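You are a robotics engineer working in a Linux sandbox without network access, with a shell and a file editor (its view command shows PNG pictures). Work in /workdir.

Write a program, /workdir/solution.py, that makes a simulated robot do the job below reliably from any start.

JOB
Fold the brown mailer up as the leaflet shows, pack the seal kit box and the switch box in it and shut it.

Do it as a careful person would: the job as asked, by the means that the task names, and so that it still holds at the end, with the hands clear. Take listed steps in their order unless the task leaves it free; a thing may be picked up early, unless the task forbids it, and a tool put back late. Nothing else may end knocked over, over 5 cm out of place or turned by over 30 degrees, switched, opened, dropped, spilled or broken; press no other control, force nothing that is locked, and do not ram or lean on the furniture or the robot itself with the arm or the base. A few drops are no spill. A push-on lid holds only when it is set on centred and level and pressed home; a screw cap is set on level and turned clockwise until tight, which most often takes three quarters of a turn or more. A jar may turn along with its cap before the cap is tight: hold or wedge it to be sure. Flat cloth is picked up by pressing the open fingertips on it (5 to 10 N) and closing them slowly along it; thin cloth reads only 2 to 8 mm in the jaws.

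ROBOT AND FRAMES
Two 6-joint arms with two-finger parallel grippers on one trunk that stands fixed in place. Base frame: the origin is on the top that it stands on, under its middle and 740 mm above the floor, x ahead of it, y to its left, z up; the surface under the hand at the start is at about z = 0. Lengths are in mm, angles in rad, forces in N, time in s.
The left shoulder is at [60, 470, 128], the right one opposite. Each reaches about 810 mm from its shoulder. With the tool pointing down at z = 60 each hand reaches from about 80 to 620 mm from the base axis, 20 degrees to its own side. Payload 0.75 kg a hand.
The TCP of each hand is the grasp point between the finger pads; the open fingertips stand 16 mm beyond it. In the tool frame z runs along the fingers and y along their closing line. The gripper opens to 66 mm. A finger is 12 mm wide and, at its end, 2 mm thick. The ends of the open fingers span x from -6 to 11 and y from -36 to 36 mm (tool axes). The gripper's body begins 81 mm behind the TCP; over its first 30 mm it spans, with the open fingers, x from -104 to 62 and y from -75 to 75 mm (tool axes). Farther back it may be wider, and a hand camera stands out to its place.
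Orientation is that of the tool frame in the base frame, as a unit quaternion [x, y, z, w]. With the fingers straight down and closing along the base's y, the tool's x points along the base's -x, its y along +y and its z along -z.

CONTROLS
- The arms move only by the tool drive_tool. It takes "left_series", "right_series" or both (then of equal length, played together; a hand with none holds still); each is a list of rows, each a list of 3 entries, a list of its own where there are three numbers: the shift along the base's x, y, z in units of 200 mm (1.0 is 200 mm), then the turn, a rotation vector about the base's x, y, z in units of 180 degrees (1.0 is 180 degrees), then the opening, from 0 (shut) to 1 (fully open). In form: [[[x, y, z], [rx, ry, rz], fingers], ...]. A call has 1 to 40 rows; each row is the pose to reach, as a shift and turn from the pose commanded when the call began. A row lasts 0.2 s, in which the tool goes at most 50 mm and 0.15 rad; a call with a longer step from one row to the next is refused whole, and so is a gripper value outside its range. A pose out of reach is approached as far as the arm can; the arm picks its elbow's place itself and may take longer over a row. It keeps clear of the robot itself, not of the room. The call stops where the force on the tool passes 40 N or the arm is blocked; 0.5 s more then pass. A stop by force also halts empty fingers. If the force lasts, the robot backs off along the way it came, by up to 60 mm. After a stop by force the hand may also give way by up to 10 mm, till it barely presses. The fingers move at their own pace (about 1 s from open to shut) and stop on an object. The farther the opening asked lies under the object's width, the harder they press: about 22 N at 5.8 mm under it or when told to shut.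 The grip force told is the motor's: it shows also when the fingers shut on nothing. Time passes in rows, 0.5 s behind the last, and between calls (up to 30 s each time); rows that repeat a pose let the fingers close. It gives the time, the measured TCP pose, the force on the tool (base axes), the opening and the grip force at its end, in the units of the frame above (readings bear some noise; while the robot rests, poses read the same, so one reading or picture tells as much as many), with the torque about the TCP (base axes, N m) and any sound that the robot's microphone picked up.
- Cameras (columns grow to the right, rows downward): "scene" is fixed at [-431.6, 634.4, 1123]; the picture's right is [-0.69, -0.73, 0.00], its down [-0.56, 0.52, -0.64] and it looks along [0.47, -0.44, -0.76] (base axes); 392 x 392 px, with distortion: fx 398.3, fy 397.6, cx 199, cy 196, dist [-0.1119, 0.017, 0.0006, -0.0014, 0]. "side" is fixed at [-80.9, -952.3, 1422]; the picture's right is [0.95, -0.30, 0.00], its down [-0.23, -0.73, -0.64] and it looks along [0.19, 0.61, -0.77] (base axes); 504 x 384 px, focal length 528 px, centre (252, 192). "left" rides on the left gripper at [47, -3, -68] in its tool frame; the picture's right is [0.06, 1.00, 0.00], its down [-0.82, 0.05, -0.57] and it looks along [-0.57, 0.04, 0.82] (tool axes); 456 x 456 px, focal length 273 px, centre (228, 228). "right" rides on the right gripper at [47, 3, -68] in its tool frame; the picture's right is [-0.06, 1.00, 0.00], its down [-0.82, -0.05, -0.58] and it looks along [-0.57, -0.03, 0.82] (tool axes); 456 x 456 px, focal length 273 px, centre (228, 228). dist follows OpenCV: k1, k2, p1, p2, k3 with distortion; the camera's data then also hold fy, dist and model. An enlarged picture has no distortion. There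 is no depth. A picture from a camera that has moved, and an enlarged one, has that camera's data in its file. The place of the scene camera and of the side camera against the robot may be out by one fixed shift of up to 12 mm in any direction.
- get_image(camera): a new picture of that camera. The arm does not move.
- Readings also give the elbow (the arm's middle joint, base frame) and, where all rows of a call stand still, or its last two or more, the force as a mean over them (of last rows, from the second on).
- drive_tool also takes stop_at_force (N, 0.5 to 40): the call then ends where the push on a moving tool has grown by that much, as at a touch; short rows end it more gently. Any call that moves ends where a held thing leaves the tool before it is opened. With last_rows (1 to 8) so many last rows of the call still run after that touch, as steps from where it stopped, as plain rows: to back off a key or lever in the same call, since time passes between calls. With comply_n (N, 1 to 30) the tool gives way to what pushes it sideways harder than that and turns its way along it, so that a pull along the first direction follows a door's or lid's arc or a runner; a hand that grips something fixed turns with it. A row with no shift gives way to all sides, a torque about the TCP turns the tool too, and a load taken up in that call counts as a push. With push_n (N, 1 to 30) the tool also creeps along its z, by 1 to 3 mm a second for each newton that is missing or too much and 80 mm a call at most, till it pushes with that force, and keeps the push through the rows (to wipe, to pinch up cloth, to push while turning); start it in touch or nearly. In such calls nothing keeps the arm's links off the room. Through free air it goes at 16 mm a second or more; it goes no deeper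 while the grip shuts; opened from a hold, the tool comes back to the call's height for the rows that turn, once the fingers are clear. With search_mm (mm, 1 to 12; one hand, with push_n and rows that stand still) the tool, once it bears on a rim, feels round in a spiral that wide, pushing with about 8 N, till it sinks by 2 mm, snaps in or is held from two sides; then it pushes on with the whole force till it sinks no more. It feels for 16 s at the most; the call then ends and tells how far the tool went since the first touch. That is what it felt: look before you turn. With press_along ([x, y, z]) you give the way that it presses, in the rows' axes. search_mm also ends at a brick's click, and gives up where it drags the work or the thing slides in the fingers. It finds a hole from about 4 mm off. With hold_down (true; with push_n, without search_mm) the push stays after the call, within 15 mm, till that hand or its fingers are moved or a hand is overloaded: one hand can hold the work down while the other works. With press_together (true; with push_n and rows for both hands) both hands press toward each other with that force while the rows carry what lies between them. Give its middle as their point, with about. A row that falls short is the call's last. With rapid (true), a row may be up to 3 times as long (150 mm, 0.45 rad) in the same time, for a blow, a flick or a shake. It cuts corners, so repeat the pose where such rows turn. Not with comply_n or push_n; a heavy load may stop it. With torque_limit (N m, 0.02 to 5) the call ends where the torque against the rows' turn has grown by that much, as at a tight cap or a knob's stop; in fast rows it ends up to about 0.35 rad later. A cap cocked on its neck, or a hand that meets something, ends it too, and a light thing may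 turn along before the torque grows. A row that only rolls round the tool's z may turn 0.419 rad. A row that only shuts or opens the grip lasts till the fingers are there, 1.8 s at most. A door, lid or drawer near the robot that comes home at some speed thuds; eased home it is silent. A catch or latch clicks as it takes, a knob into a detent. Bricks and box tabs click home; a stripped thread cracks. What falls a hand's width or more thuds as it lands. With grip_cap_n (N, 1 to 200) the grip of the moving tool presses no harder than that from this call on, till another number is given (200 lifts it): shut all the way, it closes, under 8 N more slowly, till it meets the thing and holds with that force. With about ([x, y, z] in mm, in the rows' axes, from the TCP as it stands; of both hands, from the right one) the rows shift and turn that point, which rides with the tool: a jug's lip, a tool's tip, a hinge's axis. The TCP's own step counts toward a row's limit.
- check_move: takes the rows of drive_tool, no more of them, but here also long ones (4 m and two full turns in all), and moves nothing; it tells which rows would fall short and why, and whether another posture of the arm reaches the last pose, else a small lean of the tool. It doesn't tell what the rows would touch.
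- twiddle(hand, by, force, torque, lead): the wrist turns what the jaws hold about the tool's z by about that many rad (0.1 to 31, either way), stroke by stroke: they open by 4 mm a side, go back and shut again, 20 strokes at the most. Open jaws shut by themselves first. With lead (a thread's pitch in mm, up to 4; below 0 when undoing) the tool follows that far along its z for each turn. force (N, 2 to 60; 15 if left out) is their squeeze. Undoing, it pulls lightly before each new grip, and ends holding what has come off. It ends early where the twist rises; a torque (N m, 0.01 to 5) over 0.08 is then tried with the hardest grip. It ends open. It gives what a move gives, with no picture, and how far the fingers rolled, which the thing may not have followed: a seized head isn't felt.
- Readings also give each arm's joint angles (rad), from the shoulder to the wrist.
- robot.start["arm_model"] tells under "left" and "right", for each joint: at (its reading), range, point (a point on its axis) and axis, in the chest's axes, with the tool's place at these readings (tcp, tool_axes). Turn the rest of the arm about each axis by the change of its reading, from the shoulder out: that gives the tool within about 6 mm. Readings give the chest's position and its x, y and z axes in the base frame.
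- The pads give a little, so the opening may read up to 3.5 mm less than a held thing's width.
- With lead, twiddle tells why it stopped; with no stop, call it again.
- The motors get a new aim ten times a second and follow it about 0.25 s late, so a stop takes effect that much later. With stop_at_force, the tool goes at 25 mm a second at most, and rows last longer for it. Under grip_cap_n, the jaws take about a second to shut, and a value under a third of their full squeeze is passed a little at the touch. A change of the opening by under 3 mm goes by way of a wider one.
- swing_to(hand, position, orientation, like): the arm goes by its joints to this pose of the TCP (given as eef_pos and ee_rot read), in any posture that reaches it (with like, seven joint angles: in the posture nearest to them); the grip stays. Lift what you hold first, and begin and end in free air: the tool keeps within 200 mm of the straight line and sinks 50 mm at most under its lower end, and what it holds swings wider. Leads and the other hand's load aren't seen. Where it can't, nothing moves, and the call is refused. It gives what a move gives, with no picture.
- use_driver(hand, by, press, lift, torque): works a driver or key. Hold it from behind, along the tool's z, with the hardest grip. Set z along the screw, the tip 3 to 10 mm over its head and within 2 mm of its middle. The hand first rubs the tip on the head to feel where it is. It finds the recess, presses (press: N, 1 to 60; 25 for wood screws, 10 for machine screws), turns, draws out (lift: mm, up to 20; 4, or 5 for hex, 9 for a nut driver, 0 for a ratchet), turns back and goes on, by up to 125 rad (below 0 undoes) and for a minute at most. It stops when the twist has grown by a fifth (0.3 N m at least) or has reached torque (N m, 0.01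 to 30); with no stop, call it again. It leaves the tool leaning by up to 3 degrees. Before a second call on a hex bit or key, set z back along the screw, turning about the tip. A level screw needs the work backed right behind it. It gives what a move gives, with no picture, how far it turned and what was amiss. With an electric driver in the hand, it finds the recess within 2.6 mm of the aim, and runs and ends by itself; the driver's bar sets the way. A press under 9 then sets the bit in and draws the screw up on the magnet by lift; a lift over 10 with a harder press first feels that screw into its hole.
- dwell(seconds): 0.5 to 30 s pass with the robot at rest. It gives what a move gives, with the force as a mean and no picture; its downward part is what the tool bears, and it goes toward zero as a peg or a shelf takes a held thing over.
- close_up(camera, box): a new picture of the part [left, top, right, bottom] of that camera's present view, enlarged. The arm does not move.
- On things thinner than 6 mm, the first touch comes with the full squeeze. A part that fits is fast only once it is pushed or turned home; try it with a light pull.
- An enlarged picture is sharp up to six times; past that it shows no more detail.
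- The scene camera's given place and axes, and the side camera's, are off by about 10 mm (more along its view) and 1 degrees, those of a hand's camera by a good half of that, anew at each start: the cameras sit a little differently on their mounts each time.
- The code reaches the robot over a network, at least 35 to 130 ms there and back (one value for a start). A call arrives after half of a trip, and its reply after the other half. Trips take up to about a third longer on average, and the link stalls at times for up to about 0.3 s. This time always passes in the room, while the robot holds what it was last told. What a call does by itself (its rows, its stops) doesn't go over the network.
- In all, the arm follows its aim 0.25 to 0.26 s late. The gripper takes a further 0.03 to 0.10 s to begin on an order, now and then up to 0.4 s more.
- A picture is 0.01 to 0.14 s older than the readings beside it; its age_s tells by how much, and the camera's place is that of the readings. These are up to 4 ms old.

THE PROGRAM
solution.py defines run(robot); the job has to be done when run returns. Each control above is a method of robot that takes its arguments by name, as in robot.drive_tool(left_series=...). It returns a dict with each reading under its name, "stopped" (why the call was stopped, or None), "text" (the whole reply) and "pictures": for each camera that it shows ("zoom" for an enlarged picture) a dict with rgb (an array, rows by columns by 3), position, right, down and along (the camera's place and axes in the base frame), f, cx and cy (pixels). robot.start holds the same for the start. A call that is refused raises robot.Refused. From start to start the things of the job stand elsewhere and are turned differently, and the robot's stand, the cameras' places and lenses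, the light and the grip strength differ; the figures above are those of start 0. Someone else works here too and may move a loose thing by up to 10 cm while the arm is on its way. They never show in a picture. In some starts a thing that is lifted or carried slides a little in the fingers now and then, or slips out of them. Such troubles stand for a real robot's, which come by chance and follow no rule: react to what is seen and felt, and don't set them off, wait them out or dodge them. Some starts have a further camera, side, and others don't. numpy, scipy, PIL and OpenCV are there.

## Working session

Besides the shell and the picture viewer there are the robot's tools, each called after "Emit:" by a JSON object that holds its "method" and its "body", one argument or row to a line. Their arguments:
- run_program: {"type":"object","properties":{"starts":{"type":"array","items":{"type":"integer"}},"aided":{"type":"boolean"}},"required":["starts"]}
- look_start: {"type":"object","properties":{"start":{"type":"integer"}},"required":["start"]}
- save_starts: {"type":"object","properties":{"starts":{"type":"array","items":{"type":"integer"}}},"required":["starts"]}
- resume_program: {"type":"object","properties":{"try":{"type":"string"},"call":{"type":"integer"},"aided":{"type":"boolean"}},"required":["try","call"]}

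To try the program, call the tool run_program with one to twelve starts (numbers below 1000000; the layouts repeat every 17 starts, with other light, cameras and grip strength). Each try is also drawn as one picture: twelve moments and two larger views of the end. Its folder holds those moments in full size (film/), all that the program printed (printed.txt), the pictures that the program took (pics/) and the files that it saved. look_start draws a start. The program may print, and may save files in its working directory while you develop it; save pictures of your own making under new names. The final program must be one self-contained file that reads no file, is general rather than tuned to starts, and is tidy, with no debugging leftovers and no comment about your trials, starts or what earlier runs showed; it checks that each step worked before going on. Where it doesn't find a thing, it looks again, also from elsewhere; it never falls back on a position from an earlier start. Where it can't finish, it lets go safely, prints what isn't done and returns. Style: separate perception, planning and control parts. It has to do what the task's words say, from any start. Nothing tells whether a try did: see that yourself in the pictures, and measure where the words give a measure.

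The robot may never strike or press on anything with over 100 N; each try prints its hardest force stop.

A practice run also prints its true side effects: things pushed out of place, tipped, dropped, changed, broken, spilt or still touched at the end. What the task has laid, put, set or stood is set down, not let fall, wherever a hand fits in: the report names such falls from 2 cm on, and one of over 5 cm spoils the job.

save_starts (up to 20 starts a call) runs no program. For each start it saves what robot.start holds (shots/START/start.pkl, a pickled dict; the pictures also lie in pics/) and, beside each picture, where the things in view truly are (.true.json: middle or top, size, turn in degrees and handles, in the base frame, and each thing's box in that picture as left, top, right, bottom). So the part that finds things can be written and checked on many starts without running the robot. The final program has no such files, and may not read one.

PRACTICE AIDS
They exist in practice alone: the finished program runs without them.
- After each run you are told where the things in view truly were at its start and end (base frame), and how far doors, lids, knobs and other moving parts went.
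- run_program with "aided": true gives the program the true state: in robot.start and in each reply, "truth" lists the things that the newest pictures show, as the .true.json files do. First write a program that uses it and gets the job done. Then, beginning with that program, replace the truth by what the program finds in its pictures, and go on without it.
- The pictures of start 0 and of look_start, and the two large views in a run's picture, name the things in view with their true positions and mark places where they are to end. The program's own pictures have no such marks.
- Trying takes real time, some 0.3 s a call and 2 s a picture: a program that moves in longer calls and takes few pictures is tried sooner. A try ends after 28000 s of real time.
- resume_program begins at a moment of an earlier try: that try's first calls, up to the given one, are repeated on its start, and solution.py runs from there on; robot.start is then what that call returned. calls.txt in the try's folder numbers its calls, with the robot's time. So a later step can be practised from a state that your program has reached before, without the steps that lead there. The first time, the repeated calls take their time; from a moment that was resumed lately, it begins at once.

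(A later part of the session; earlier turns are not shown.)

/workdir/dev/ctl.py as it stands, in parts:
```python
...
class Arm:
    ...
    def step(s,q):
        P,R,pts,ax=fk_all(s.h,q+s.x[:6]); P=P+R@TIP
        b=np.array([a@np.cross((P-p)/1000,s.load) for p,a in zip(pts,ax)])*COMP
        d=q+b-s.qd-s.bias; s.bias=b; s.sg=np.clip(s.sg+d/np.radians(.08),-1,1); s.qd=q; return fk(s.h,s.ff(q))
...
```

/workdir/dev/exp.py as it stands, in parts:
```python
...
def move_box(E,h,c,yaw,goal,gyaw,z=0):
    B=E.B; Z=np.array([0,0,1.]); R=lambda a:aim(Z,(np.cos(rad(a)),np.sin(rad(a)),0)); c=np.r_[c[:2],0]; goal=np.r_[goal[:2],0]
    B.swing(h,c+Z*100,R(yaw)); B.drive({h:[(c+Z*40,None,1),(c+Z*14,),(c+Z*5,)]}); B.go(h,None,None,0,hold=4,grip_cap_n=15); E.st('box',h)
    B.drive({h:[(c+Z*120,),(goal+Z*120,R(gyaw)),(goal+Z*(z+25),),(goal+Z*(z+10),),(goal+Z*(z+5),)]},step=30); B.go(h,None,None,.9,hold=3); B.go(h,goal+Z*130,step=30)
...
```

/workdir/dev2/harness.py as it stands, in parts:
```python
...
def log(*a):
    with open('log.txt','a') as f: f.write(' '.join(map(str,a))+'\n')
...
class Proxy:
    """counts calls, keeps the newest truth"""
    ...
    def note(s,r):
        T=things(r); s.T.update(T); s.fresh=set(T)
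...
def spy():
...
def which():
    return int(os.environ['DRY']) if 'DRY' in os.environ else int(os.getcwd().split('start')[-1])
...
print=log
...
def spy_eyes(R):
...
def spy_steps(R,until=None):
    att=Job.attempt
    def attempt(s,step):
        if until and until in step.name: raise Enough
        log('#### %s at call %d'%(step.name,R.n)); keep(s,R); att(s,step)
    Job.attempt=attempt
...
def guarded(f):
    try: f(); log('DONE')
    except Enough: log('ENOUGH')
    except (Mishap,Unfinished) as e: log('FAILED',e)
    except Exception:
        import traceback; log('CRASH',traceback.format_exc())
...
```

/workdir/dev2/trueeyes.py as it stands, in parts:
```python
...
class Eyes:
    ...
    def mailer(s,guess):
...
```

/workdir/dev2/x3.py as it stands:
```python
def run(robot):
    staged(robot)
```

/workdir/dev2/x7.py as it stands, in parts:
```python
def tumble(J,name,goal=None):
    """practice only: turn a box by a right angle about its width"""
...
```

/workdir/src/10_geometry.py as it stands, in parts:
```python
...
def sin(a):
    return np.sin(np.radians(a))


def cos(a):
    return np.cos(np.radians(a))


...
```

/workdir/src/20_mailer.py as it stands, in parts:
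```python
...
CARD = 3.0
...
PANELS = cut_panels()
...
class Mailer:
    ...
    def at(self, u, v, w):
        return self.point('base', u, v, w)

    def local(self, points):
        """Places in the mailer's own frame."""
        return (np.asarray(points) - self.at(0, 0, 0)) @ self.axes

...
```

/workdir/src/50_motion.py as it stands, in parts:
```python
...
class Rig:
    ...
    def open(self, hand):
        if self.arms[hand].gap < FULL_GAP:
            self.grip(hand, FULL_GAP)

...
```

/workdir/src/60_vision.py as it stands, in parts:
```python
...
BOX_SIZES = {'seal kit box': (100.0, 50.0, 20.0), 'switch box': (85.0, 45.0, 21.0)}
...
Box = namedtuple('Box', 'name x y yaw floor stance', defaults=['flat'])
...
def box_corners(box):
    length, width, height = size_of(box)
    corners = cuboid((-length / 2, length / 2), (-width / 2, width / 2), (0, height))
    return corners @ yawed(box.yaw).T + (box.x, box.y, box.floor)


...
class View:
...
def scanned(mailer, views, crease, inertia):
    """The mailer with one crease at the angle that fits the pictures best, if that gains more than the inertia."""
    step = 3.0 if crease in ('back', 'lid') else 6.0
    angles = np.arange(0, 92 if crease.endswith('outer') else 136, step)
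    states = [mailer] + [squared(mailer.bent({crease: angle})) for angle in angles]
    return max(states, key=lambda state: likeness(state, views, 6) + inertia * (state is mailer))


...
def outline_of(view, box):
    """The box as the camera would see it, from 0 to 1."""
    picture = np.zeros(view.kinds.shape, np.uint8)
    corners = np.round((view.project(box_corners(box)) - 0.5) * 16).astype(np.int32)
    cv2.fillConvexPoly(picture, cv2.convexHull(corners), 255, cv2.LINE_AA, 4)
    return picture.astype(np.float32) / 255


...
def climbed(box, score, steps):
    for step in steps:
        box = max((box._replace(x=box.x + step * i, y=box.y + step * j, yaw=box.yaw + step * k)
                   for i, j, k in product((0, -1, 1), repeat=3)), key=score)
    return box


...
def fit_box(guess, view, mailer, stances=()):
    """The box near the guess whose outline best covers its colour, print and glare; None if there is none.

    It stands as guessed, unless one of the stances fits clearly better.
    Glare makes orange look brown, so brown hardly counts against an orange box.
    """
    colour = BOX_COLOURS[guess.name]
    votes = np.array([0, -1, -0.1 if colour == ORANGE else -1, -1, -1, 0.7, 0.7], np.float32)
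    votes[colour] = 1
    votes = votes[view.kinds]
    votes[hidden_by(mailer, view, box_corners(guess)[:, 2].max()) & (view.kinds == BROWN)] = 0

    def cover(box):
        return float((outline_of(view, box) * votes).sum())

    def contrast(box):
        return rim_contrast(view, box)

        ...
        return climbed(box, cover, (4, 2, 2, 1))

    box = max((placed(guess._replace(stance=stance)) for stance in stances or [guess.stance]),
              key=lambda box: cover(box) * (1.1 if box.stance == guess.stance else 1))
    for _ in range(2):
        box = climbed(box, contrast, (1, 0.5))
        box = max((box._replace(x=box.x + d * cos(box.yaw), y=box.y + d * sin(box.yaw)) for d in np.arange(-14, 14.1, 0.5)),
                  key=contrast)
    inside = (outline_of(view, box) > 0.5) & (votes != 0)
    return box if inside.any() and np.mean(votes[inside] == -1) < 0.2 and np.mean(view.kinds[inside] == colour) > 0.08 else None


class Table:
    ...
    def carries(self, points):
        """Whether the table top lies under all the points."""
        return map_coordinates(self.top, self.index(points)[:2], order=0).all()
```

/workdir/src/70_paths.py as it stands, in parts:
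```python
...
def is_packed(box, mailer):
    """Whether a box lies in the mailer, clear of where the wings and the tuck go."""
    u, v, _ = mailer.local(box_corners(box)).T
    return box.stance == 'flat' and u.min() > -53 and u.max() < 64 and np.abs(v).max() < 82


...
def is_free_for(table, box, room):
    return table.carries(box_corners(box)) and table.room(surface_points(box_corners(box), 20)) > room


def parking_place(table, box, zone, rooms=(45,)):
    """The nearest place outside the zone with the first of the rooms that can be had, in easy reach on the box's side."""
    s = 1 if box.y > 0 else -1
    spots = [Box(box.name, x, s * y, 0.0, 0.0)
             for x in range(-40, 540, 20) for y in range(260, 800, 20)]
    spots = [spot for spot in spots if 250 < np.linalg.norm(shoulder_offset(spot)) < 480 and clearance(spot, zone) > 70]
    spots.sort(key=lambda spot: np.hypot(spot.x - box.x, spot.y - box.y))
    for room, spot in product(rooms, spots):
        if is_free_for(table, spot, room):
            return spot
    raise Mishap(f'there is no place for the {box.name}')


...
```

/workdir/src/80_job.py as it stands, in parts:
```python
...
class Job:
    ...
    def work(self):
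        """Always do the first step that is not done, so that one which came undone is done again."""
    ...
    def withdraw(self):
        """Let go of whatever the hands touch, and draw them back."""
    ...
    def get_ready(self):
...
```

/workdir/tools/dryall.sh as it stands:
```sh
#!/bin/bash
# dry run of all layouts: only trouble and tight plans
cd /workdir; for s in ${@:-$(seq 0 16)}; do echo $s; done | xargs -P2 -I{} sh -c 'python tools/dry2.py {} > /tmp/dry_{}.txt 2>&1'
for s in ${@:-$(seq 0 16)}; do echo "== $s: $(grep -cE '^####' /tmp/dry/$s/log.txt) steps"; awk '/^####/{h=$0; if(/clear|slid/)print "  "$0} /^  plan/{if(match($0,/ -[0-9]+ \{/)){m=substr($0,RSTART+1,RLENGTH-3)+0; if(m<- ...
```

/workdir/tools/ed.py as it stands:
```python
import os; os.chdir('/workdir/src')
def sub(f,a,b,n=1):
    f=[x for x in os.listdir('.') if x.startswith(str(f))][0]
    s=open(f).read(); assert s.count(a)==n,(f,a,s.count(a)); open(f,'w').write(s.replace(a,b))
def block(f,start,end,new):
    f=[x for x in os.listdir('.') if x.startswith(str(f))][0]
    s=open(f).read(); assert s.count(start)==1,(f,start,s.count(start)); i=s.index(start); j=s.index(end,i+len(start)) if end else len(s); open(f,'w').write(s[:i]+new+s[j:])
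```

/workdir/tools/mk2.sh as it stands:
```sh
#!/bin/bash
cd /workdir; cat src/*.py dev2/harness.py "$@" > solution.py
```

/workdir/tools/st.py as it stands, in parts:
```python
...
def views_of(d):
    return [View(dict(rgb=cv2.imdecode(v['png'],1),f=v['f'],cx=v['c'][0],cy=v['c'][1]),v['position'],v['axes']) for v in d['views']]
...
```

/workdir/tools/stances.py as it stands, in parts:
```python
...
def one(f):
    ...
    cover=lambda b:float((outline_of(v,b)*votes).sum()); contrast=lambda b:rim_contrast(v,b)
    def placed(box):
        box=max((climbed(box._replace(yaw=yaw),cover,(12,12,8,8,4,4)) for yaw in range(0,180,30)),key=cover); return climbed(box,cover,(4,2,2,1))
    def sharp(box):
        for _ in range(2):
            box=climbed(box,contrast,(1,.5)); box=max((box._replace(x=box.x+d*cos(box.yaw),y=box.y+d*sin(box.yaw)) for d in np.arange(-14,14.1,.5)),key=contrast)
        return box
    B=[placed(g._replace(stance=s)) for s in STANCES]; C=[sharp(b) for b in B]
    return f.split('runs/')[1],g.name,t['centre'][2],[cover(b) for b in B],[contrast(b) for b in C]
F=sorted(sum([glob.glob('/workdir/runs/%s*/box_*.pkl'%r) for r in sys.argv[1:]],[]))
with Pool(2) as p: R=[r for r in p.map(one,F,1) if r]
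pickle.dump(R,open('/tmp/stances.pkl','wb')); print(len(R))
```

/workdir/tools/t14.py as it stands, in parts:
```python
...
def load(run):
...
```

```bash
cd /workdir; export OMP_NUM_THREADS=1; cat > /tmp/e7.py <<'EOF'
exec(open('/workdir/tools/ed.py').read())
sub(60,"    It stands as guessed, unless one of the stances fits clearly better.\n","    It is in the best of the stances given, or else in that of the guess.\n")
block(60,"    def placed(box):","    inside = (outline_of(view, box) > 0.5)","""    def placed(box):
        box = max((climbed(box._replace(yaw=yaw), cover, (12, 12, 8, 8, 4, 4)) for yaw in range(0, 180, 30)), key=cover)
        box = climbed(box, cover, (4, 2, 2, 1))
        for _ in range(2):
            box = climbed(box, contrast, (1, 0.5))
            box = max((box._replace(x=box.x + d * cos(box.yaw), y=box.y + d * sin(box.yaw))
                       for d in np.arange(-14, 14.1, 0.5)), key=contrast)
        return box

    box = max((placed(guess._replace(stance=stance)) for stance in stances or [guess.stance]),
              key=lambda box: max(cover(box), 0) * contrast(box))
""")
sub(60,"""    angles = np.arange(0, 92 if crease.endswith('outer') else 136, step)
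""","""    least = -24 if crease.endswith('ear') and mailer[PANELS[crease].parent] > 64 else 0
    angles = np.arange(least, 92 if crease.endswith('outer') else 136, step)
""")
sub(70,"        if is_free_for(table, spot, room):\n","        if is_free_for(table, spot, room) and table.carries(box_corners(spot) + (0, s * room, 0)):\n")
EOF
python /tmp/e7.py
cat > dev2/x8.py <<'EOF'
def run(robot):
    """whole job; before the switch box is packed it is stood up, on the table or inside the mailer"""
    spy(); R=Proxy(robot); J=Job(R); spy_eyes(R); spy_steps(R)
    att=Job.attempt; done=[]
    def attempt(s,step):
        name=list(BOX_SIZES)[which()%2]
        if step.name=='packing the '+name and not done:
            done.append(1)
            try:
                for k in range(1+which()//2%2): b=tumble(J,name); log('==== TUMBLED',b)
                if which()//4%2 and b.stance!='flat':
                    m=J.mailer; o=[x for x in J.planner.table.boxes.values() if is_packed(x,m)]
                    side=-np.sign(m.local((o[0].x,o[0].y,0))[1]) if o else -1
                    J.move_box(b,Box(name,*m.at(-6,32*side,0)[:2],m.yaw+10,CARD,b.stance)); log('==== STOOD INSIDE')
            except Mishap as e: log('==== tumble failed',e); J.withdraw()
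            J.planner.table.note(J.planner.table.boxes[name]._replace(stance='flat') if not which()//4%2 else b._replace(stance='flat'))
        att(s,step)
    Job.attempt=attempt
    guarded(lambda:(J.get_ready(),J.work()))
EOF
tools/mk2.sh dev2/x3.py; time N=6 tools/dryall.sh
```

```text
== 0: 19 steps
  #### clearing the switch box away at call 44
  #### clearing the seal kit box away at call 55
  clearing the seal kit bo  plan ['left', 0]  -100 {'reach': -100} 0.0s
  #### sliding the blank into reach at call 76
  DONE
== 1: 18 steps
  #### clearing the switch box away at call 42
  #### clearing the seal kit box away at call 53
  DONE
== 2: 19 steps
  #### clearing the seal kit box away at call 42
  #### clearing the switch box away at call 53
  #### sliding the blank into reach at call 64
  DONE
== 3: 17 steps
  #### clearing the switch box away at call 45
  DONE
== 4: 18 steps
  #### clearing the switch box away at call 43
  #### clearing the seal kit box away at call 55
  DONE
== 5: 18 steps
  #### clearing the seal kit box away at call 42
  #### clearing the switch box away at call 53
  DONE
== 6: 18 steps
  #### clearing the seal kit box away at call 45
  #### clearing the switch box away at call 56
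  DONE
== 7: 18 steps
  #### clearing the switch box away at call 48
  #### clearing the seal kit box away at call 59
  clearing the seal kit bo  plan ['left', 0]  -100 {'reach': -100} 0.0s
  DONE
== 8: 18 steps
  #### clearing the switch box away at call 47
  #### clearing the seal kit box away at call 59
  DONE
== 9: 17 steps
  #### clearing the switch box away at call 49
  DONE
== 10: 19 steps
  #### clearing the switch box away at call 42
  #### clearing the seal kit box away at call 53
  #### sliding the blank into reach at call 65
  DONE
== 11: 19 steps
  #### clearing the switch box away at call 47
  #### clearing the seal kit box away at call 58
  #### sliding the blank into reach at call 70
  DONE
== 12: 18 steps
  #### clearing the switch box away at call 43
  #### sliding the blank into reach at call 55
  packing the seal kit box  plan ['right', 0]  -38 {'joints': -38} 0.0s
  DONE
== 13: 18 steps
  #### clearing the switch box away at call 43
  #### clearing the seal kit box away at call 55
  DONE
== 14: 20 steps
  #### clearing the seal kit box away at call 48
  #### clearing the switch box away at call 60
  clearing the switch box   plan ['left', 0]  -45 {'shoulder': -44} 0.0s
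  DONE
== 15: 18 steps
  #### clearing the seal kit box away at call 42
  #### clearing the switch box away at call 54
  DONE
== 16: 18 steps
  #### clearing the switch box away at call 44
  #### clearing the seal kit box away at call 56
  DONE
real	4m15.735s
user	8m2.076s
sys	0m9.885s
```

```bash
cd /workdir; sed -n '1,/^def run/p' dev2/x7.py | head -n -1 > dev2/tumble.py; tools/mk2.sh dev2/tumble.py dev2/x8.py; python -c "import ast;ast.parse(open('solution.py').read())"
```

```text
(no output)
```

Emit:
{"method": "run_program", "body": {
  "starts": [201,204,205,206,207],
  "aided": true
}}

```text
start 201: the program ran to its end; ended at 1369 s after 763 calls; force stops 0; side effects: switch box was let fall 4 cm into its place; picture: runs/066_start201/film.png
truly, at the start (base frame, mm): brown mailer middle [252.0, -17.0, 2.0], turned 58.0 degrees; seal kit box middle [119.0, 280.0, 10.0], turned 3.0 degrees; brown mailer inside top [248.0, -15.0, 3.0], turned 58.0 degrees; switch box middle [182.0, 430.0, 11.0], turned 98.0 degrees; brown mailer right inner wall middle [362.0, 158.0, 2.0], turned to 0.0 degrees (shut 90.0, open 0.0); brown mailer left front ear middle [266.0, -171.0, 2.0], turned to -0.0 degrees (shut 90.0, open 0.0); brown mailer right wall top middle [342.0, 127.0, 2.0], turned to 0.0 degrees (shut 90.0, open 0.0); brown mailer right back ear middle [237.0, 137.0, 2.0], turned to 0.0 degrees (shut 90.0, open 0.0); brown mailer right lid wing middle [151.0, 180.0, 2.0], turned to 0.0 degrees (shut 90.0, open 0.0); brown mailer right outer wall middle [322.0, 95.0, 2.0], turned to 0.0 degrees (shut 90.0, open 0.0); brown mailer left inner wall middle [142.0, -192.0, 2.0], turned to 0.0 degrees (shut 90.0, open 0.0); brown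 mailer left wall top middle [161.0, -161.0, 2.0], turned to 0.0 degrees (shut 90.0, open 0.0)
truly, at the end (base frame, mm): brown mailer middle [281.0, 2.0, 2.0], turned -89.0 degrees; seal kit box middle [313.0, 480.0, 10.0], turned -1.0 degrees; brown mailer inside top [285.0, 2.0, 3.0], turned -89.0 degrees; switch box middle [269.0, 461.0, 31.0], turned -169.0 degrees; brown mailer left lid wing middle [347.0, 115.0, 130.0], turned to 0.2 degrees (shut 90.0, open 0.0); brown mailer right lid wing middle [352.0, -109.0, 130.0], turned to 0.2 degrees (shut 90.0, open 0.0); brown mailer tuck flap middle [354.0, 3.0, 219.0], turned to 0.3 degrees (shut 90.0, open 0.0); brown mailer right wall top middle [283.0, -93.0, 70.0], turned to 80.7 degrees (shut 90.0, open 0.0); brown mailer left wall top middle [279.0, 97.0, 69.0], turned to 93.4 degrees (shut 90.0, open 0.0); brown mailer lid middle [349.0, 3.0, 129.0], turned to -0.3 degrees (shut 90.0, open 0.0); brown mailer right front ear middle [247.0, -94.0, 35.0], turned to 89.5 degrees (shut 90.0, open 0.0); brown mailer right outer wall middle [283.0, -97.0, 36.0], turned to 89.6 degrees (shut 90.0, open 0.0); brown mailer right inner wall middle [283.0, -90.0, 37.0], turned to 98.6 degrees (shut 90.0, open 0.0); brown mailer left outer wall middle [279.0, 100.0, 36.0], turned to 89.6 degrees (shut 90.0, open 0.0); brown mailer left front ear middle [244.0, 96.0, 35.0], turned to 89.5 degrees (shut 90.0, open 0.0); brown mailer left inner wall middle [279.0, 93.0, 36.0], turned to 86.0 degrees (shut 90.0, open 0.0)
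truly, parts that move: brown mailer right inner wall turns from 90 (shut) to 0 (open) degrees: 0 at the start, 0 to 109 on the way, 98.6 at the end; brown mailer left front ear turns from 90 (shut) to 0 (open) degrees: -0 at the start, -13.8 to 143.2 on the way, 89.5 at the end; brown mailer right wall top turns from 90 (shut) to 0 (open) degrees: 0 at the start, -0.6 to 99.2 on the way, 80.7 at the end; brown mailer right back ear turns from 90 (shut) to 0 (open) degrees: 0 at the start, -12.1 to 130.1 on the way, 89.5 at the end; brown mailer right lid wing turns from 90 (shut) to 0 (open) degrees: 0 at the start, -0.1 to 0.3 on the way, 0.2 at the end; brown mailer right outer wall turns from 90 (shut) to 0 (open) degrees: 0 at the start, -0.1 to 90.3 on the way, 89.6 at the end; brown mailer left inner wall turns from 90 (shut) to 0 (open) degrees: 0 at the start, -0.1 to 108.7 on the way, 86 at the end; brown mailer left wall top turns from 90 (shut) to 0 (open) degrees: 0 at the start, -0.5 to 98.8 on the way, 93.4 at the end

start 204: the program ran to its end; ended at 1501 s after 791 calls; force stops 0; side effects: none; picture: runs/066_start204/film.png
truly, at the start (base frame, mm): brown mailer middle [143.0, 189.0, 2.0], turned -117.0 degrees; seal kit box middle [547.0, -54.0, 10.0], turned -113.0 degrees; brown mailer inside top [146.0, 187.0, 3.0], turned -117.0 degrees; switch box middle [108.0, -165.0, 11.0], turned 169.0 degrees; brown mailer right lid wing middle [260.0, 1.0, 2.0], turned to 0.0 degrees (shut 90.0, open 0.0); brown mailer tuck flap middle [391.0, 60.0, 2.0], turned to -0.0 degrees (shut 90.0, open 0.0); brown mailer lid middle [311.0, 101.0, 2.0], turned to -0.0 degrees (shut 90.0, open 0.0); brown mailer right back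 ear middle [170.0, 37.0, 2.0], turned to 0.0 degrees (shut 90.0, open 0.0); brown mailer back wall middle [228.0, 145.0, 2.0], turned to -0.0 degrees (shut 90.0, open 0.0); brown mailer left back ear middle [283.0, 254.0, 2.0], turned to 0.0 degrees (shut 90.0, open 0.0); brown mailer left lid wing middle [363.0, 201.0, 2.0], turned to 0.0 degrees (shut 90.0, open 0.0); brown mailer left wall top middle [221.0, 340.0, 2.0], turned to 0.0 degrees (shut 90.0, open 0.0); brown mailer left outer wall middle [204.0, 306.0, 2.0], turned to 0.0 degrees (shut 90.0, open 0.0); brown mailer left inner wall middle [238.0, 372.0, 2.0], turned to 0.0 degrees (shut 90.0, open 0.0); mailer leaflet middle [557.0, 275.0, 133.0], turned -80.0 degrees; brown mailer right outer wall middle [82.0, 71.0, 2.0], turned to 0.0 degrees (shut 90.0, open 0.0)
truly, at the end (base frame, mm): brown mailer middle [276.0, -2.0, 2.0], turned -91.0 degrees; seal kit box middle [275.0, -35.0, 13.0], turned -2.0 degrees; brown mailer inside top [280.0, -2.0, 3.0], turned -91.0 degrees; switch box middle [278.0, 28.0, 14.0], turned -1.0 degrees; brown mailer left wall top middle [277.0, 93.0, 70.0], turned to 82.2 degrees (shut 90.0, open 0.0); brown mailer right wall top middle [274.0, -98.0, 70.0], turned to 84.8 degrees (shut 90.0, open 0.0); brown mailer left lid wing middle [278.0, 84.0, 42.0], turned to 90.9 degrees (shut 90.0, open 0.0); brown mailer left front ear middle [242.0, 93.0, 35.0], turned to 89.5 degrees (shut 90.0, open 0.0); brown mailer right lid wing middle [275.0, -88.0, 42.0], turned to 92.0 degrees (shut 90.0, open 0.0); brown mailer left outer wall middle [277.0, 96.0, 36.0], turned to 89.6 degrees (shut 90.0, open 0.0); brown mailer left inner wall middle [277.0, 89.0, 37.0],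 turned to 97.2 degrees (shut 90.0, open 0.0); brown mailer right front ear middle [239.0, -97.0, 35.0], turned to 89.5 degrees (shut 90.0, open 0.0); brown mailer right outer wall middle [274.0, -101.0, 36.0], turned to 89.6 degrees (shut 90.0, open 0.0); brown mailer right inner wall middle [274.0, -94.0, 37.0], turned to 94.6 degrees (shut 90.0, open 0.0); brown mailer left back ear middle [310.0, 92.0, 34.0], turned to 89.6 degrees (shut 90.0, open 0.0); brown mailer right back ear middle [307.0, -98.0, 34.0], turned to 89.6 degrees (shut 90.0, open 0.0)
truly, parts that move: brown mailer right lid wing turns from 90 (shut) to 0 (open) degrees: 0 at the start, 0 to 153.8 on the way, 92 at the end; brown mailer tuck flap turns from 90 (shut) to 0 (open) degrees: -0 at the start, -32.4 to 110.7 on the way, 88.5 at the end; brown mailer lid turns from 90 (shut) to 0 (open) degrees: -0 at the start, -2.7 to 91.1 on the way, 91.1 at the end; brown mailer right back ear turns from 90 (shut) to 0 (open) degrees: 0 at the start, -2 to 131.2 on the way, 89.6 at the end; brown mailer back wall turns from 90 (shut) to 0 (open) degrees: -0 at the start, -0 to 142.4 on the way, 91.1 at the end; brown mailer left back ear turns from 90 (shut) to 0 (open) degrees: 0 at the start, -13.2 to 129.6 on the way, 89.6 at the end; brown mailer left lid wing turns from 90 (shut) to 0 (open) degrees: 0 at the start, 0 to 152.2 on the way, 90.9 at the end; brown mailer left wall top turns from 90 (shut) to 0 (open) degrees: 0 at the start, -0.5 to 99.1 on the way, 82.2 at the end

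start 205: the program ran to its end; ended at 1604 s after 824 calls; force stops 0; side effects: none; picture: runs/066_start205/film.png
truly, at the start (base frame, mm): brown mailer middle [82.0, 182.0, 2.0], turned -101.0 degrees; seal kit box middle [326.0, -86.0, 10.0], turned -62.0 degrees; brown mailer inside top [86.0, 181.0, 3.0], turned -101.0 degrees; switch box middle [188.0, -144.0, 11.0], turned 117.0 degrees; brown mailer right lid wing middle [246.0, 35.0, 2.0], turned to 0.0 degrees (shut 90.0, open 0.0); brown mailer tuck flap middle [356.0, 128.0, 2.0], turned to -0.0 degrees (shut 90.0, open 0.0); brown mailer lid middle [268.0, 145.0, 2.0], turned to -0.0 degrees (shut 90.0, open 0.0); mailer leaflet middle [551.0, 142.0, 133.0], turned -89.0 degrees; brown mailer left lid wing middle [290.0, 255.0, 2.0], turned to 0.0 degrees (shut 90.0, open 0.0); brown mailer right back ear middle [150.0, 43.0, 2.0], turned to 0.0 degrees (shut 90.0, open 0.0); brown mailer left back ear middle [198.0, 284.0, 2.0], turned to 0.0 degrees (shut 90.0, open 0.0); brown mailer back wall middle [176.0, 163.0, 2.0], turned to -0.0 degrees (shut 90.0, open 0.0); brown mailer left outer wall middle [107.0, 312.0, 2.0], turned to 0.0 degrees (shut 90.0, open 0.0); brown mailer left wall top middle [115.0, 348.0, 2.0], turned to 0.0 degrees (shut 90.0, open 0.0); brown mailer left inner wall middle [122.0, 385.0, 2.0], turned to 0.0 degrees (shut 90.0, open 0.0); brown mailer right wall top middle [49.0, 15.0, 2.0], turned to 0.0 degrees (shut 90.0, open 0.0)
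truly, at the end (base frame, mm): brown mailer middle [274.0, 8.0, 2.0], turned -90.0 degrees; seal kit box middle [274.0, -26.0, 13.0], turned 180.0 degrees; brown mailer inside top [278.0, 8.0, 3.0], turned -90.0 degrees; switch box middle [280.0, 37.0, 14.0], turned 0.0 degrees; brown mailer right wall top middle [273.0, -87.0, 70.0], turned to 81.4 degrees (shut 90.0, open 0.0); brown mailer left wall top middle [275.0, 104.0, 70.0], turned to 83.2 degrees (shut 90.0, open 0.0); brown mailer right lid wing middle [274.0, -78.0, 42.0], turned to 91.8 degrees (shut 90.0, open 0.0); brown mailer left lid wing middle [275.0, 95.0, 42.0], turned to 91.0 degrees (shut 90.0, open 0.0); brown mailer right front ear middle [237.0, -86.0, 36.0], turned to 89.5 degrees (shut 90.0, open 0.0); brown mailer left front ear middle [239.0, 104.0, 36.0], turned to 89.5 degrees (shut 90.0, open 0.0); brown mailer right outer wall middle [273.0, -90.0, 36.0], turned to 89.7 degrees (shut 90.0, open 0.0); brown mailer right inner wall middle [273.0, -83.0, 37.0], turned to 98.0 degrees (shut 90.0, open 0.0); brown mailer left outer wall middle [275.0, 107.0, 36.0], turned to 89.6 degrees (shut 90.0, open 0.0); brown mailer left inner wall middle [275.0, 100.0, 37.0], turned to 96.2 degrees (shut 90.0, open 0.0); brown mailer right back ear middle [306.0, -87.0, 34.0], turned to 89.6 degrees (shut 90.0, open 0.0); brown mailer left back ear middle [308.0, 103.0, 34.0], turned to 89.6 degrees (shut 90.0, open 0.0)
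truly, parts that move: brown mailer right lid wing turns from 90 (shut) to 0 (open) degrees: 0 at the start, 0 to 153.5 on the way, 91.8 at the end; brown mailer tuck flap turns from 90 (shut) to 0 (open) degrees: -0 at the start, -31.9 to 110.6 on the way, 88.5 at the end; brown mailer lid turns from 90 (shut) to 0 (open) degrees: -0 at the start, -1.9 to 91.1 on the way, 91.1 at the end; brown mailer left lid wing turns from 90 (shut) to 0 (open) degrees: 0 at the start, -0.2 to 152.2 on the way, 91 at the end; brown mailer right back ear turns from 90 (shut) to 0 (open) degrees: 0 at the start, -15.7 to 130 on the way, 89.6 at the end; brown mailer left back ear turns from 90 (shut) to 0 (open) degrees: 0 at the start, -14.7 to 130 on the way, 89.6 at the end; brown mailer back wall turns from 90 (shut) to 0 (open) degrees: -0 at the start, -0 to 143.2 on the way, 91.1 at the end; brown mailer left outer wall turns from 90 (shut) to 0 (open) degrees: 0 at the start, -2.7 to 90.4 on the way, 89.6 at the end

start 206: the program ran to its end; ended at 1782 s after 930 calls; force stops 1, the hardest at 46 N; side effects: none; picture: runs/066_start206/film.png
truly, at the start (base frame, mm): brown mailer middle [82.0, 188.0, 2.0], turned -79.0 degrees; seal kit box middle [211.0, -99.0, 10.0], turned 115.0 degrees; brown mailer inside top [86.0, 189.0, 3.0], turned -79.0 degrees; switch box middle [132.0, -270.0, 11.0], turned -127.0 degrees; brown mailer right lid wing middle [290.0, 115.0, 2.0], turned to 0.0 degrees (shut 90.0, open 0.0); brown mailer right back ear middle [198.0, 87.0, 2.0], turned to 0.0 degrees (shut 90.0, open 0.0); brown mailer right inner wall middle [122.0, -14.0, 2.0], turned to 0.0 degrees (shut 90.0, open 0.0); brown mailer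 right wall top middle [115.0, 22.0, 2.0], turned to 0.0 degrees (shut 90.0, open 0.0); brown mailer right outer wall middle [108.0, 58.0, 2.0], turned to 0.0 degrees (shut 90.0, open 0.0); mailer leaflet middle [553.0, 84.0, 133.0], turned -87.0 degrees; brown mailer lid middle [267.0, 226.0, 2.0], turned to -0.0 degrees (shut 90.0, open 0.0); brown mailer tuck flap middle [356.0, 243.0, 2.0], turned to -0.0 degrees (shut 90.0, open 0.0); brown mailer back wall middle [175.0, 207.0, 2.0], turned to -0.0 degrees (shut 90.0, open 0.0); brown mailer left lid wing middle [246.0, 336.0, 2.0], turned to 0.0 degrees (shut 90.0, open 0.0); brown mailer left back ear middle [150.0, 327.0, 2.0], turned to 0.0 degrees (shut 90.0, open 0.0); brown mailer left outer wall middle [55.0, 318.0, 2.0], turned to 0.0 degrees (shut 90.0, open 0.0)
truly, at the end (base frame, mm): brown mailer middle [283.0, -3.0, 2.0], turned -91.0 degrees; seal kit box middle [289.0, -36.0, 13.0], turned 179.0 degrees; brown mailer inside top [287.0, -3.0, 3.0], turned -91.0 degrees; switch box middle [287.0, 26.0, 14.0], turned -1.0 degrees; brown mailer left wall top middle [284.0, 92.0, 70.0], turned to 83.0 degrees (shut 90.0, open 0.0); brown mailer right wall top middle [282.0, -98.0, 70.0], turned to 80.7 degrees (shut 90.0, open 0.0); brown mailer left lid wing middle [285.0, 84.0, 42.0], turned to 90.2 degrees (shut 90.0, open 0.0); brown mailer left front ear middle [248.0, 92.0, 36.0], turned to 89.5 degrees (shut 90.0, open 0.0); brown mailer right lid wing middle [282.0, -90.0, 42.0], turned to 90.6 degrees (shut 90.0, open 0.0); brown mailer right front ear middle [246.0, -98.0, 36.0], turned to 89.5 degrees (shut 90.0, open 0.0); brown mailer left outer wall middle [285.0, 95.0, 36.0], turned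 to 89.6 degrees (shut 90.0, open 0.0); brown mailer right outer wall middle [282.0, -102.0, 36.0], turned to 89.7 degrees (shut 90.0, open 0.0); brown mailer left inner wall middle [284.0, 88.0, 37.0], turned to 96.4 degrees (shut 90.0, open 0.0); brown mailer right inner wall middle [282.0, -95.0, 37.0], turned to 98.6 degrees (shut 90.0, open 0.0); brown mailer left back ear middle [318.0, 91.0, 34.0], turned to 89.6 degrees (shut 90.0, open 0.0); brown mailer right back ear middle [315.0, -99.0, 34.0], turned to 89.6 degrees (shut 90.0, open 0.0)
truly, parts that move: brown mailer right lid wing turns from 90 (shut) to 0 (open) degrees: 0 at the start, 0 to 151.6 on the way, 90.6 at the end; brown mailer right back ear turns from 90 (shut) to 0 (open) degrees: 0 at the start, -10.5 to 129.5 on the way, 89.6 at the end; brown mailer right inner wall turns from 90 (shut) to 0 (open) degrees: 0 at the start, -0.2 to 109.6 on the way, 98.6 at the end; brown mailer right wall top turns from 90 (shut) to 0 (open) degrees: 0 at the start, -0.6 to 91.3 on the way, 80.7 at the end; brown mailer right outer wall turns from 90 (shut) to 0 (open) degrees: 0 at the start, -0.9 to 90.3 on the way, 89.7 at the end; brown mailer lid turns from 90 (shut) to 0 (open) degrees: -0 at the start, -4.7 to 91.1 on the way, 91.1 at the end; brown mailer tuck flap turns from 90 (shut) to 0 (open) degrees: -0 at the start, -22.8 to 110.3 on the way, 88.5 at the end; brown mailer back wall turns from 90 (shut) to 0 (open) degrees: -0 at the start, -0 to 141 on the way, 91.1 at the end

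start 207: the program ran to its end; ended at 1575 s after 820 calls; force stops 0; side effects: none; picture: runs/066_start207/film.png
truly, at the start (base frame, mm): brown mailer middle [125.0, 156.0, 2.0], turned -105.0 degrees; seal kit box middle [416.0, -326.0, 10.0], turned 2.0 degrees; brown mailer inside top [129.0, 155.0, 3.0], turned -105.0 degrees; switch box middle [240.0, -191.0, 11.0], turned -142.0 degrees; brown mailer lid middle [308.0, 109.0, 2.0], turned to -0.0 degrees (shut 90.0, open 0.0); brown mailer left lid wing middle [337.0, 218.0, 2.0], turned to 0.0 degrees (shut 90.0, open 0.0); brown mailer tuck flap middle [396.0, 86.0, 2.0], turned to -0.0 degrees (shut 90.0, open 0.0); brown mailer back wall middle [218.0, 132.0, 2.0], turned to -0.0 degrees (shut 90.0, open 0.0); brown mailer right lid wing middle [281.0, 0.0, 2.0], turned to 0.0 degrees (shut 90.0, open 0.0); brown mailer left back ear middle [247.0, 251.0, 2.0], turned to 0.0 degrees (shut 90.0, open 0.0); mailer leaflet middle [551.0, 41.0, 133.0], turned -90.0 degrees; brown mailer right back ear middle [185.0, 14.0, 2.0], turned to 0.0 degrees (shut 90.0, open 0.0); brown mailer left outer wall middle [158.0, 285.0, 2.0], turned to 0.0 degrees (shut 90.0, open 0.0); brown mailer left wall top middle [168.0, 321.0, 2.0], turned to 0.0 degrees (shut 90.0, open 0.0); brown mailer right outer wall middle [92.0, 28.0, 2.0], turned to 0.0 degrees (shut 90.0, open 0.0); brown mailer left inner wall middle [177.0, 356.0, 2.0], turned to 0.0 degrees (shut 90.0, open 0.0)
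truly, at the end (base frame, mm): brown mailer middle [279.0, 6.0, 2.0], turned -88.0 degrees; seal kit box middle [282.0, -27.0, 13.0], turned -179.0 degrees; brown mailer inside top [283.0, 6.0, 3.0], turned -88.0 degrees; switch box middle [279.0, 35.0, 14.0], turned -179.0 degrees; brown mailer right wall top middle [282.0, -89.0, 70.0], turned to 81.3 degrees (shut 90.0, open 0.0); brown mailer left wall top middle [276.0, 101.0, 70.0], turned to 82.7 degrees (shut 90.0, open 0.0); brown mailer right lid wing middle [282.0, -81.0, 42.0], turned to 89.2 degrees (shut 90.0, open 0.0); brown mailer right front ear middle [246.0, -90.0, 36.0], turned to 89.5 degrees (shut 90.0, open 0.0); brown mailer left lid wing middle [277.0, 94.0, 42.0], turned to 89.2 degrees (shut 90.0, open 0.0); brown mailer right outer wall middle [282.0, -92.0, 36.0], turned to 89.7 degrees (shut 90.0, open 0.0); brown mailer right inner wall middle [282.0, -85.0, 37.0], turned to 98.1 degrees (shut 90.0, open 0.0); brown mailer left front ear middle [240.0, 100.0, 36.0], turned to 89.5 degrees (shut 90.0, open 0.0); brown mailer left outer wall middle [276.0, 105.0, 36.0], turned to 89.6 degrees (shut 90.0, open 0.0); brown mailer left inner wall middle [276.0, 98.0, 37.0], turned to 96.6 degrees (shut 90.0, open 0.0); brown mailer right back ear middle [315.0, -88.0, 34.0], turned to 89.6 degrees (shut 90.0, open 0.0); brown mailer left back ear middle [309.0, 102.0, 34.0], turned to 89.6 degrees (shut 90.0, open 0.0)
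truly, parts that move: brown mailer lid turns from 90 (shut) to 0 (open) degrees: -0 at the start, -1.8 to 91.1 on the way, 91.1 at the end; brown mailer left lid wing turns from 90 (shut) to 0 (open) degrees: 0 at the start, -0.2 to 148.7 on the way, 89.2 at the end; brown mailer tuck flap turns from 90 (shut) to 0 (open) degrees: -0 at the start, -22.3 to 108.5 on the way, 88.5 at the end; brown mailer back wall turns from 90 (shut) to 0 (open) degrees: -0 at the start, -0 to 140.8 on the way, 91.1 at the end; brown mailer right lid wing turns from 90 (shut) to 0 (open) degrees: 0 at the start, 0 to 148.4 on the way, 89.2 at the end; brown mailer left back ear turns from 90 (shut) to 0 (open) degrees: 0 at the start, -9.9 to 130.2 on the way, 89.6 at the end; brown mailer right back ear turns from 90 (shut) to 0 (open) degrees: 0 at the start, -1.7 to 130.2 on the way, 89.6 at the end; brown mailer left outer wall turns from 90 (shut) to 0 (open) degrees: 0 at the start, -1.8 to 90.4 on the way, 89.6 at the end
```

```bash
cd /workdir; cat > tools/pk.sh <<'EOF'
#!/bin/bash
# the box handling of a logged run
awk '/#### rolling the right/{p=1} /#### folding the left wing/{p=0} p' /workdir/runs/$1_start$2/log.txt | grep -E '^[^0-9]|MISHAP' | grep -v '^  look\|^  plan .\{14,18\} [0-9][0-9] {}' | sed -E "s/np.float64//g; s/([0-9])\.[0-9]{3,}/\1/g; s/ NOTE.*//; s/; the commanded.*//; s/\.0//g; s/ box / /g" | cut -c1-150
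EOF
chmod +x tools/pk.sh; for s in 201 206; do echo "=== $s"; tools/pk.sh 066 $s; done; for s in 204 205 207; do echo "=== $s"; tools/pk.sh 066 $s | grep -v '^  '; done
```

```text
=== 201
#### rolling the right wall at call 618
  plan ['right', 1, -14, -30] flip -4 {'joints': 1, 'right wing': 4, 'lid': 5, 'right top': 10, 'right inner': 12, 'tuck': 12, 'right outer': 13, 'sho
#### packing the seal kit at call 666
  seal kit flat tilt 0 (316,481,-2) d(3.5,1.5,-0.5)
  plan ['left', 180, [[295, 358, -90], [274, 234, -179], [290, 34, -179]]]  -4 {'left inner': 1, 'left top': 3, 'left front ear': 6, 'left outer': 7, 
  seal kit None tilt 0 None [313, 480, 10]
packing the seal kit box: the seal kit has moved
#### packing the seal kit at call 683
  seal kit flat tilt 0 (316,481,-2) d(3.5,0.9,-0.5)
  plan ['left', 180, [[295, 357, -90], [274, 233, -179], [290, 33, -179]]]  -4 {'left inner': 1, 'left top': 3, 'left front ear': 5, 'left outer': 7, 
  seal kit None tilt 0 None [313, 480, 10]
packing the seal kit box: the seal kit has moved
#### packing the seal kit at call 699
  seal kit flat tilt 0 (317,482,-2) d(4,1.9,-0.5)
  plan ['left', 180, [[296, 358, -90], [274, 233, -179], [290, 34, -179]]]  -4 {'left inner': 1, 'left top': 3, 'left front ear': 5, 'left outer': 7, 
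  seal kit None tilt 0 None [313, 480, 10]
packing the seal kit box: the seal kit has moved
#### packing the seal kit at call 715
  seal kit flat tilt 0 (316,482,-2) d(3,1.9,-0.5)
  plan ['left', 180, [[295, 358, -90], [274, 233, -179], [290, 33, -179]]]  -4 {'left inner': 1, 'left top': 3, 'left front ear': 5, 'left outer': 7, 
  seal kit None tilt 0 None [313, 480, 10]
packing the seal kit box: the seal kit has moved
#### packing the seal kit at call 731
  seal kit flat tilt 0 (316,481,-2) d(3.5,0.9,-0.5)
  plan ['left', 180, [[295, 357, -90], [274, 233, -179], [290, 33, -179]]]  -4 {'left inner': 1, 'left top': 3, 'left front ear': 5, 'left outer': 7, 
  seal kit None tilt 0 None [313, 480, 10]
packing the seal kit box: the seal kit has moved
#### packing the seal kit at call 747
  seal kit flat tilt 0 (317,481,-2) d(4,1.4,-0.5)
  plan ['left', 180, [[296, 357, -90], [274, 233, -179], [290, 33, -179]]]  -4 {'left inner': 1, 'left top': 3, 'left front ear': 5, 'left outer': 7, 
  seal kit None tilt 0 None [313, 480, 10]
packing the seal kit box: the seal kit has moved
FAILED packing the seal kit keeps failing
=== 206
#### rolling the right wall at call 595
  plan ['right', 1, -12, -30] flip -2 {'joints': 1, 'shoulder': 8, 'lid': 10, 'right wing': 10, 'right top': 12, 'right inner': 14} 0.9s
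  seal kit flat tilt 0 (418,-321,-1) d(-1.5,1,0)
  plan ['right', 180, -1, 35, 60]  13 {} 1.1s
  seal kit on its end tilt 90 (421,-319,-30) d(-1,1,89.5)
  seal kit on its end tilt 90 (420,-318,-30) d(-1.5,1.5,-90)
==== TUMBLED Box(name='seal kit box', x=(420.5), y=(-318.5), yaw=-30, floor=0, stance='on its end')
  seal kit on its end tilt 90 (420,-319,-31) d(-1.5,1,89)
  seal kit on its end tilt 90 (420,-318,-30) d(-2,1.5,-89.5)
  plan ['right', 0]  25 {} 0s
  plan ['right', 0]  25 {} 0s
  plan ['right', 0, 1, 45, -60]  8 {'things': 7} 1.2s
  seal kit on its side tilt 90 (420,-322,90) d(-0.5,0.5,0)
  seal kit on its side tilt 90 (420,-322,90) d(-1.5,1,-0.5)
==== TUMBLED Box(name='seal kit box', x=(419.5), y=(-322), yaw=89.5, floor=0, stance='on its side')
  plan ['left', 0, [[347, -275, 50], [275, -229, 10], [277, -31, 10]]]  -100 {'reach': -100} 0.1s
==== tumble failed no hand has room for this
#### packing the seal kit at call 687
  seal kit on its side tilt 90 (420,-323,90) d(-1.5,0,0)
  seal kit on its side tilt 90 (420,-322,90) d(-0.5,1.5,-0.5)
packing the seal kit box: the seal kit is on its side now
#### laying the seal kit flat at call 704
  seal kit on its side tilt 90 (420,-322,90) d(-1,0.5,0)
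  seal kit on its side tilt 90 (420,-322,90) d(-1.5,1.5,0)
  plan ['right', 180, [[437, -301, 90], [455, -280, 90]]]  9 {'right wing': 10} 1.1s
  seal kit on its side tilt 90 (420,-313,90) d(-1,10,0)
  seal kit on its side tilt 90 (458,-262,90) d(-1,28.5,0)
  seal kit flat tilt 180 (454,-290,82) d(-1.5,0.5,0.5)
#### packing the seal kit at call 736
  seal kit flat tilt 180 (454,-292,82) d(-1.5,-0.5,0.5)
  plan ['right', 180, [[364, -260, 131], [275, -229, -180], [287, -29, -180]]]  -4 {'right inner': 1, 'right top': 3, 'right front ear': 6, 'right out
  seal kit flat tilt 180 (454,-290,82) d(-1,1,0.5)
  seal kit flat tilt 180 (284,-29,1) d(-3.8,1.9,2)
  seal kit flat tilt 180 (289,-30,-2) d(-2.8,1.9,-1.5)
#### packing the switch at call 762
  switch flat tilt 0 (378,-460,0) d(-0.5,1.5,0)
  plan ['right', 180]  -6 {'things': -5} 0s
  plan ['right', 180, 15]  17 {} 0.1s
  switch flat tilt 0 (430,-497,0) d(-0.6,2.2,-1)
  plan ['right', 180]  1 {'things': 0} 0s
  plan ['right', 180, [[353, -363, 90], [275, -229, -180], [287, 31, -180]]]  -4 {'things': 0, 'left inner': 3, 'left top': 5, 'left front ear': 8, 'l
  switch flat tilt 0 (430,-497,1) d(-0.6,1.7,0)
  switch flat tilt 1 (286,32,-2) d(-1.6,1.5,-0.5)
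  switch flat tilt 0 (287,30,-1) d(-1.6,1.5,0)
=== 204
#### rolling the right wall at call 565
==== TUMBLED Box(name='seal kit box', x=(342), y=(-431.5), yaw=-0.5, floor=0, stance='flat')
#### packing the seal kit at call 625
#### packing the switch at call 651
=== 205
#### rolling the right wall at call 532
#### packing the seal kit at call 579
==== TUMBLED Box(name='switch box', x=(418), y=(-317.5), yaw=29.5, floor=0, stance='on its end')
==== tumble failed no hand has room for this
#### packing the switch at call 626
packing the switch box: the switch is on its end now
#### laying the switch flat at call 642
#### packing the switch at call 671
=== 207
#### rolling the right wall at call 509
#### packing the seal kit at call 554
==== TUMBLED Box(name='switch box', x=(401), y=(-442.5), yaw=30, floor=0, stance='on its end')
==== TUMBLED Box(name='switch box', x=(399.5), y=(-438.5), yaw=91, floor=0, stance='on its side')
==== tumble failed no hand has room for this
#### packing the switch at call 623
packing the switch box: the switch is on its side now
#### laying the switch flat at call 639
#### packing the switch at call 668
```

```bash
cd /workdir; export OMP_NUM_THREADS=1; awk '/#### turning/{exit} 1' runs/066_start201/log.txt | grep -E '^[^0-9]|MISHAP' | grep -v '^  look' | sed -E "s/np.float64//g; s/([0-9])\.[0-9]{3,}/\1/g; s/ NOTE.*//; s/; the commanded.*//; s/\.0//g; s/ box / /g" | cut -c1-170; cat > /tmp/v1.py <<'EOF'
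exec(open('/workdir/tools/replay.py').read())
F=sorted(glob.glob('/workdir/runs/066_start201/box_*.pkl')); ims=[]
for f in [f for f in F if int(f[-7:-4])<600][-1:]+[f for f in F if int(f[-7:-4])>660][:2]:
    d=pickle.load(open(f,'rb')); v=views_of(d)[0]; ims.append(v.picture['rgb'][...,::-1]); print(f,d['guess'])
cv2.imwrite('/workdir/view/a.png',np.hstack(ims))
EOF
python /tmp/v1.py; grep -n -i 'MISHAP' runs/066_start206/log.txt | cut -c1-260; grep -n '####' runs/066_start206/log.txt | cut -c1-80 | tr '\n' ';'
```

```text
  calibrated M(258,-15,148)  | d(6,1.7,0.1)  ['scene', 'side'] 7s [array([-0.2,  0.2,  0.6, -0.2, -2.3,  0.2]), array([-0.6, -0.1, -0.2,  2.8, -2. ,  2.8])]
  seal kit flat tilt 0 (123,280,3) d(4,0,0)
  switch flat tilt 0 (185,432,98) d(3,2,0.5)
#### clearing the seal kit away at call 146
  seal kit flat tilt 0 (122,280,4) d(3.5,0.1,1)
  plan ['left', 180]  14 {'shoulder': 13} 0s
  plan ['left', 180]  14 {'shoulder': 13} 0s
  plan ['left', 180, [[221, 380, 2], [320, 480, 0]]]  14 {'shoulder': 13} 0s
  seal kit flat tilt 0 (123,281,4) d(4.5,1.1,0.5)
  seal kit flat tilt 0 (340,480,2) d(18.5,2,1.5)
  seal kit flat tilt 0 (320,481,1) d(11.5,1.7,1)
  seal kit flat tilt 0 (312,480,0) d(3,1,0)
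#### clearing the switch away at call 174
  switch flat tilt 0 (186,432,99) d(4,2,1)
  plan ['left', 0]  -42 {'shoulder': -41} 0s
  plan ['left', 180, -45]  10 {'table': 10} 0s
  switch flat tilt 0 (181,341,98) d(4,1.8,0)
  plan ['left', 0]  9 {'shoulder': 9} 0s
  plan ['left', 0, [[240, 460, 139], [300, 580, 180]]]  9 {'shoulder': 9} 0s
  switch flat tilt 0 (180,340,98) d(3.3,1.3,0.5)
197 255s dr l e0/0 F[4 1 0] g9.4/0 M(252,-17,148)  MISHAP stopped in row 16 (left hand): the held thing left the tool
clearing the switch away: stopped in row 16 (left hand): the held thing left the tool
#### clearing the switch away at call 210
  switch on its end tilt 0 (257,452,10) d(-12,-9.2,-1)
  switch flat tilt 0 (274,455,10) d(5.5,-5.7,-1.5)
/workdir/runs/066_start201/box_216.pkl ('switch box', np.float64(266.95553745727887), np.float64(449.81369859671054), 0.0, 0.0, 'flat')
/workdir/runs/066_start201/box_669.pkl ('seal kit box', np.float64(282.0), np.float64(498.0), 0.0, 0.0, 'flat')
/workdir/runs/066_start201/box_672.pkl ('seal kit box', np.float64(316.4996953903128), np.float64(481.4650951871254), -1.5, 0.0, 'flat')
129:172 219s dr r e0/0 F[0 0 5] g59.6/0 M(82,188,11)  MISHAP stopped in row 7 (right hand): the force on the tool passed its limit at 46 N (the readings are from after the stop); the commanded pose is now the measured one NOTE ['stopped in row 7 (right hand): 
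152:193 263s dr r e0/0 F[ 0 -1 0] g3.3/0 M(82,188,11)  MISHAP stopped in row 9 (right hand): the held thing left the tool; the commanded pose is now the measured one NOTE ['stopped in row 9 (right hand): the held thing left the tool; the commanded pose is now 
91:#### clearing the seal kit box away at call 138;119:#### clearing the switch box away at call 165;140:#### clearing the switch box away at call 184;164:#### clearing the switch box away at call 206;192:#### sliding the blank into reach at call 233;209:#### raising the back wall at call 253;261:#### raising the front wall at call 311;314:#### folding the left back ear in at call 370;339:#### folding the right back ear in at call 399;364:#### folding the left front ear in at call 428;388:#### folding the right front ear in at call 456;412:#### lifting the left flap at call 484;438:#### lifting the right flap at call 512;464:#### rolling the left wall at call 540;515:#### rolling the right wall at call 595;615:#### packing the seal kit box at call 687;633:#### laying the seal kit box flat at call 704;666:#### packing the seal kit box at call 736;693:#### packing the switch box at call 762;733:#### folding the left wing in at call 802;760:#### folding the right wing in at call 833;787:#### folding the tuck in at call 864;815:#### shutting the lid at call 896;
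```

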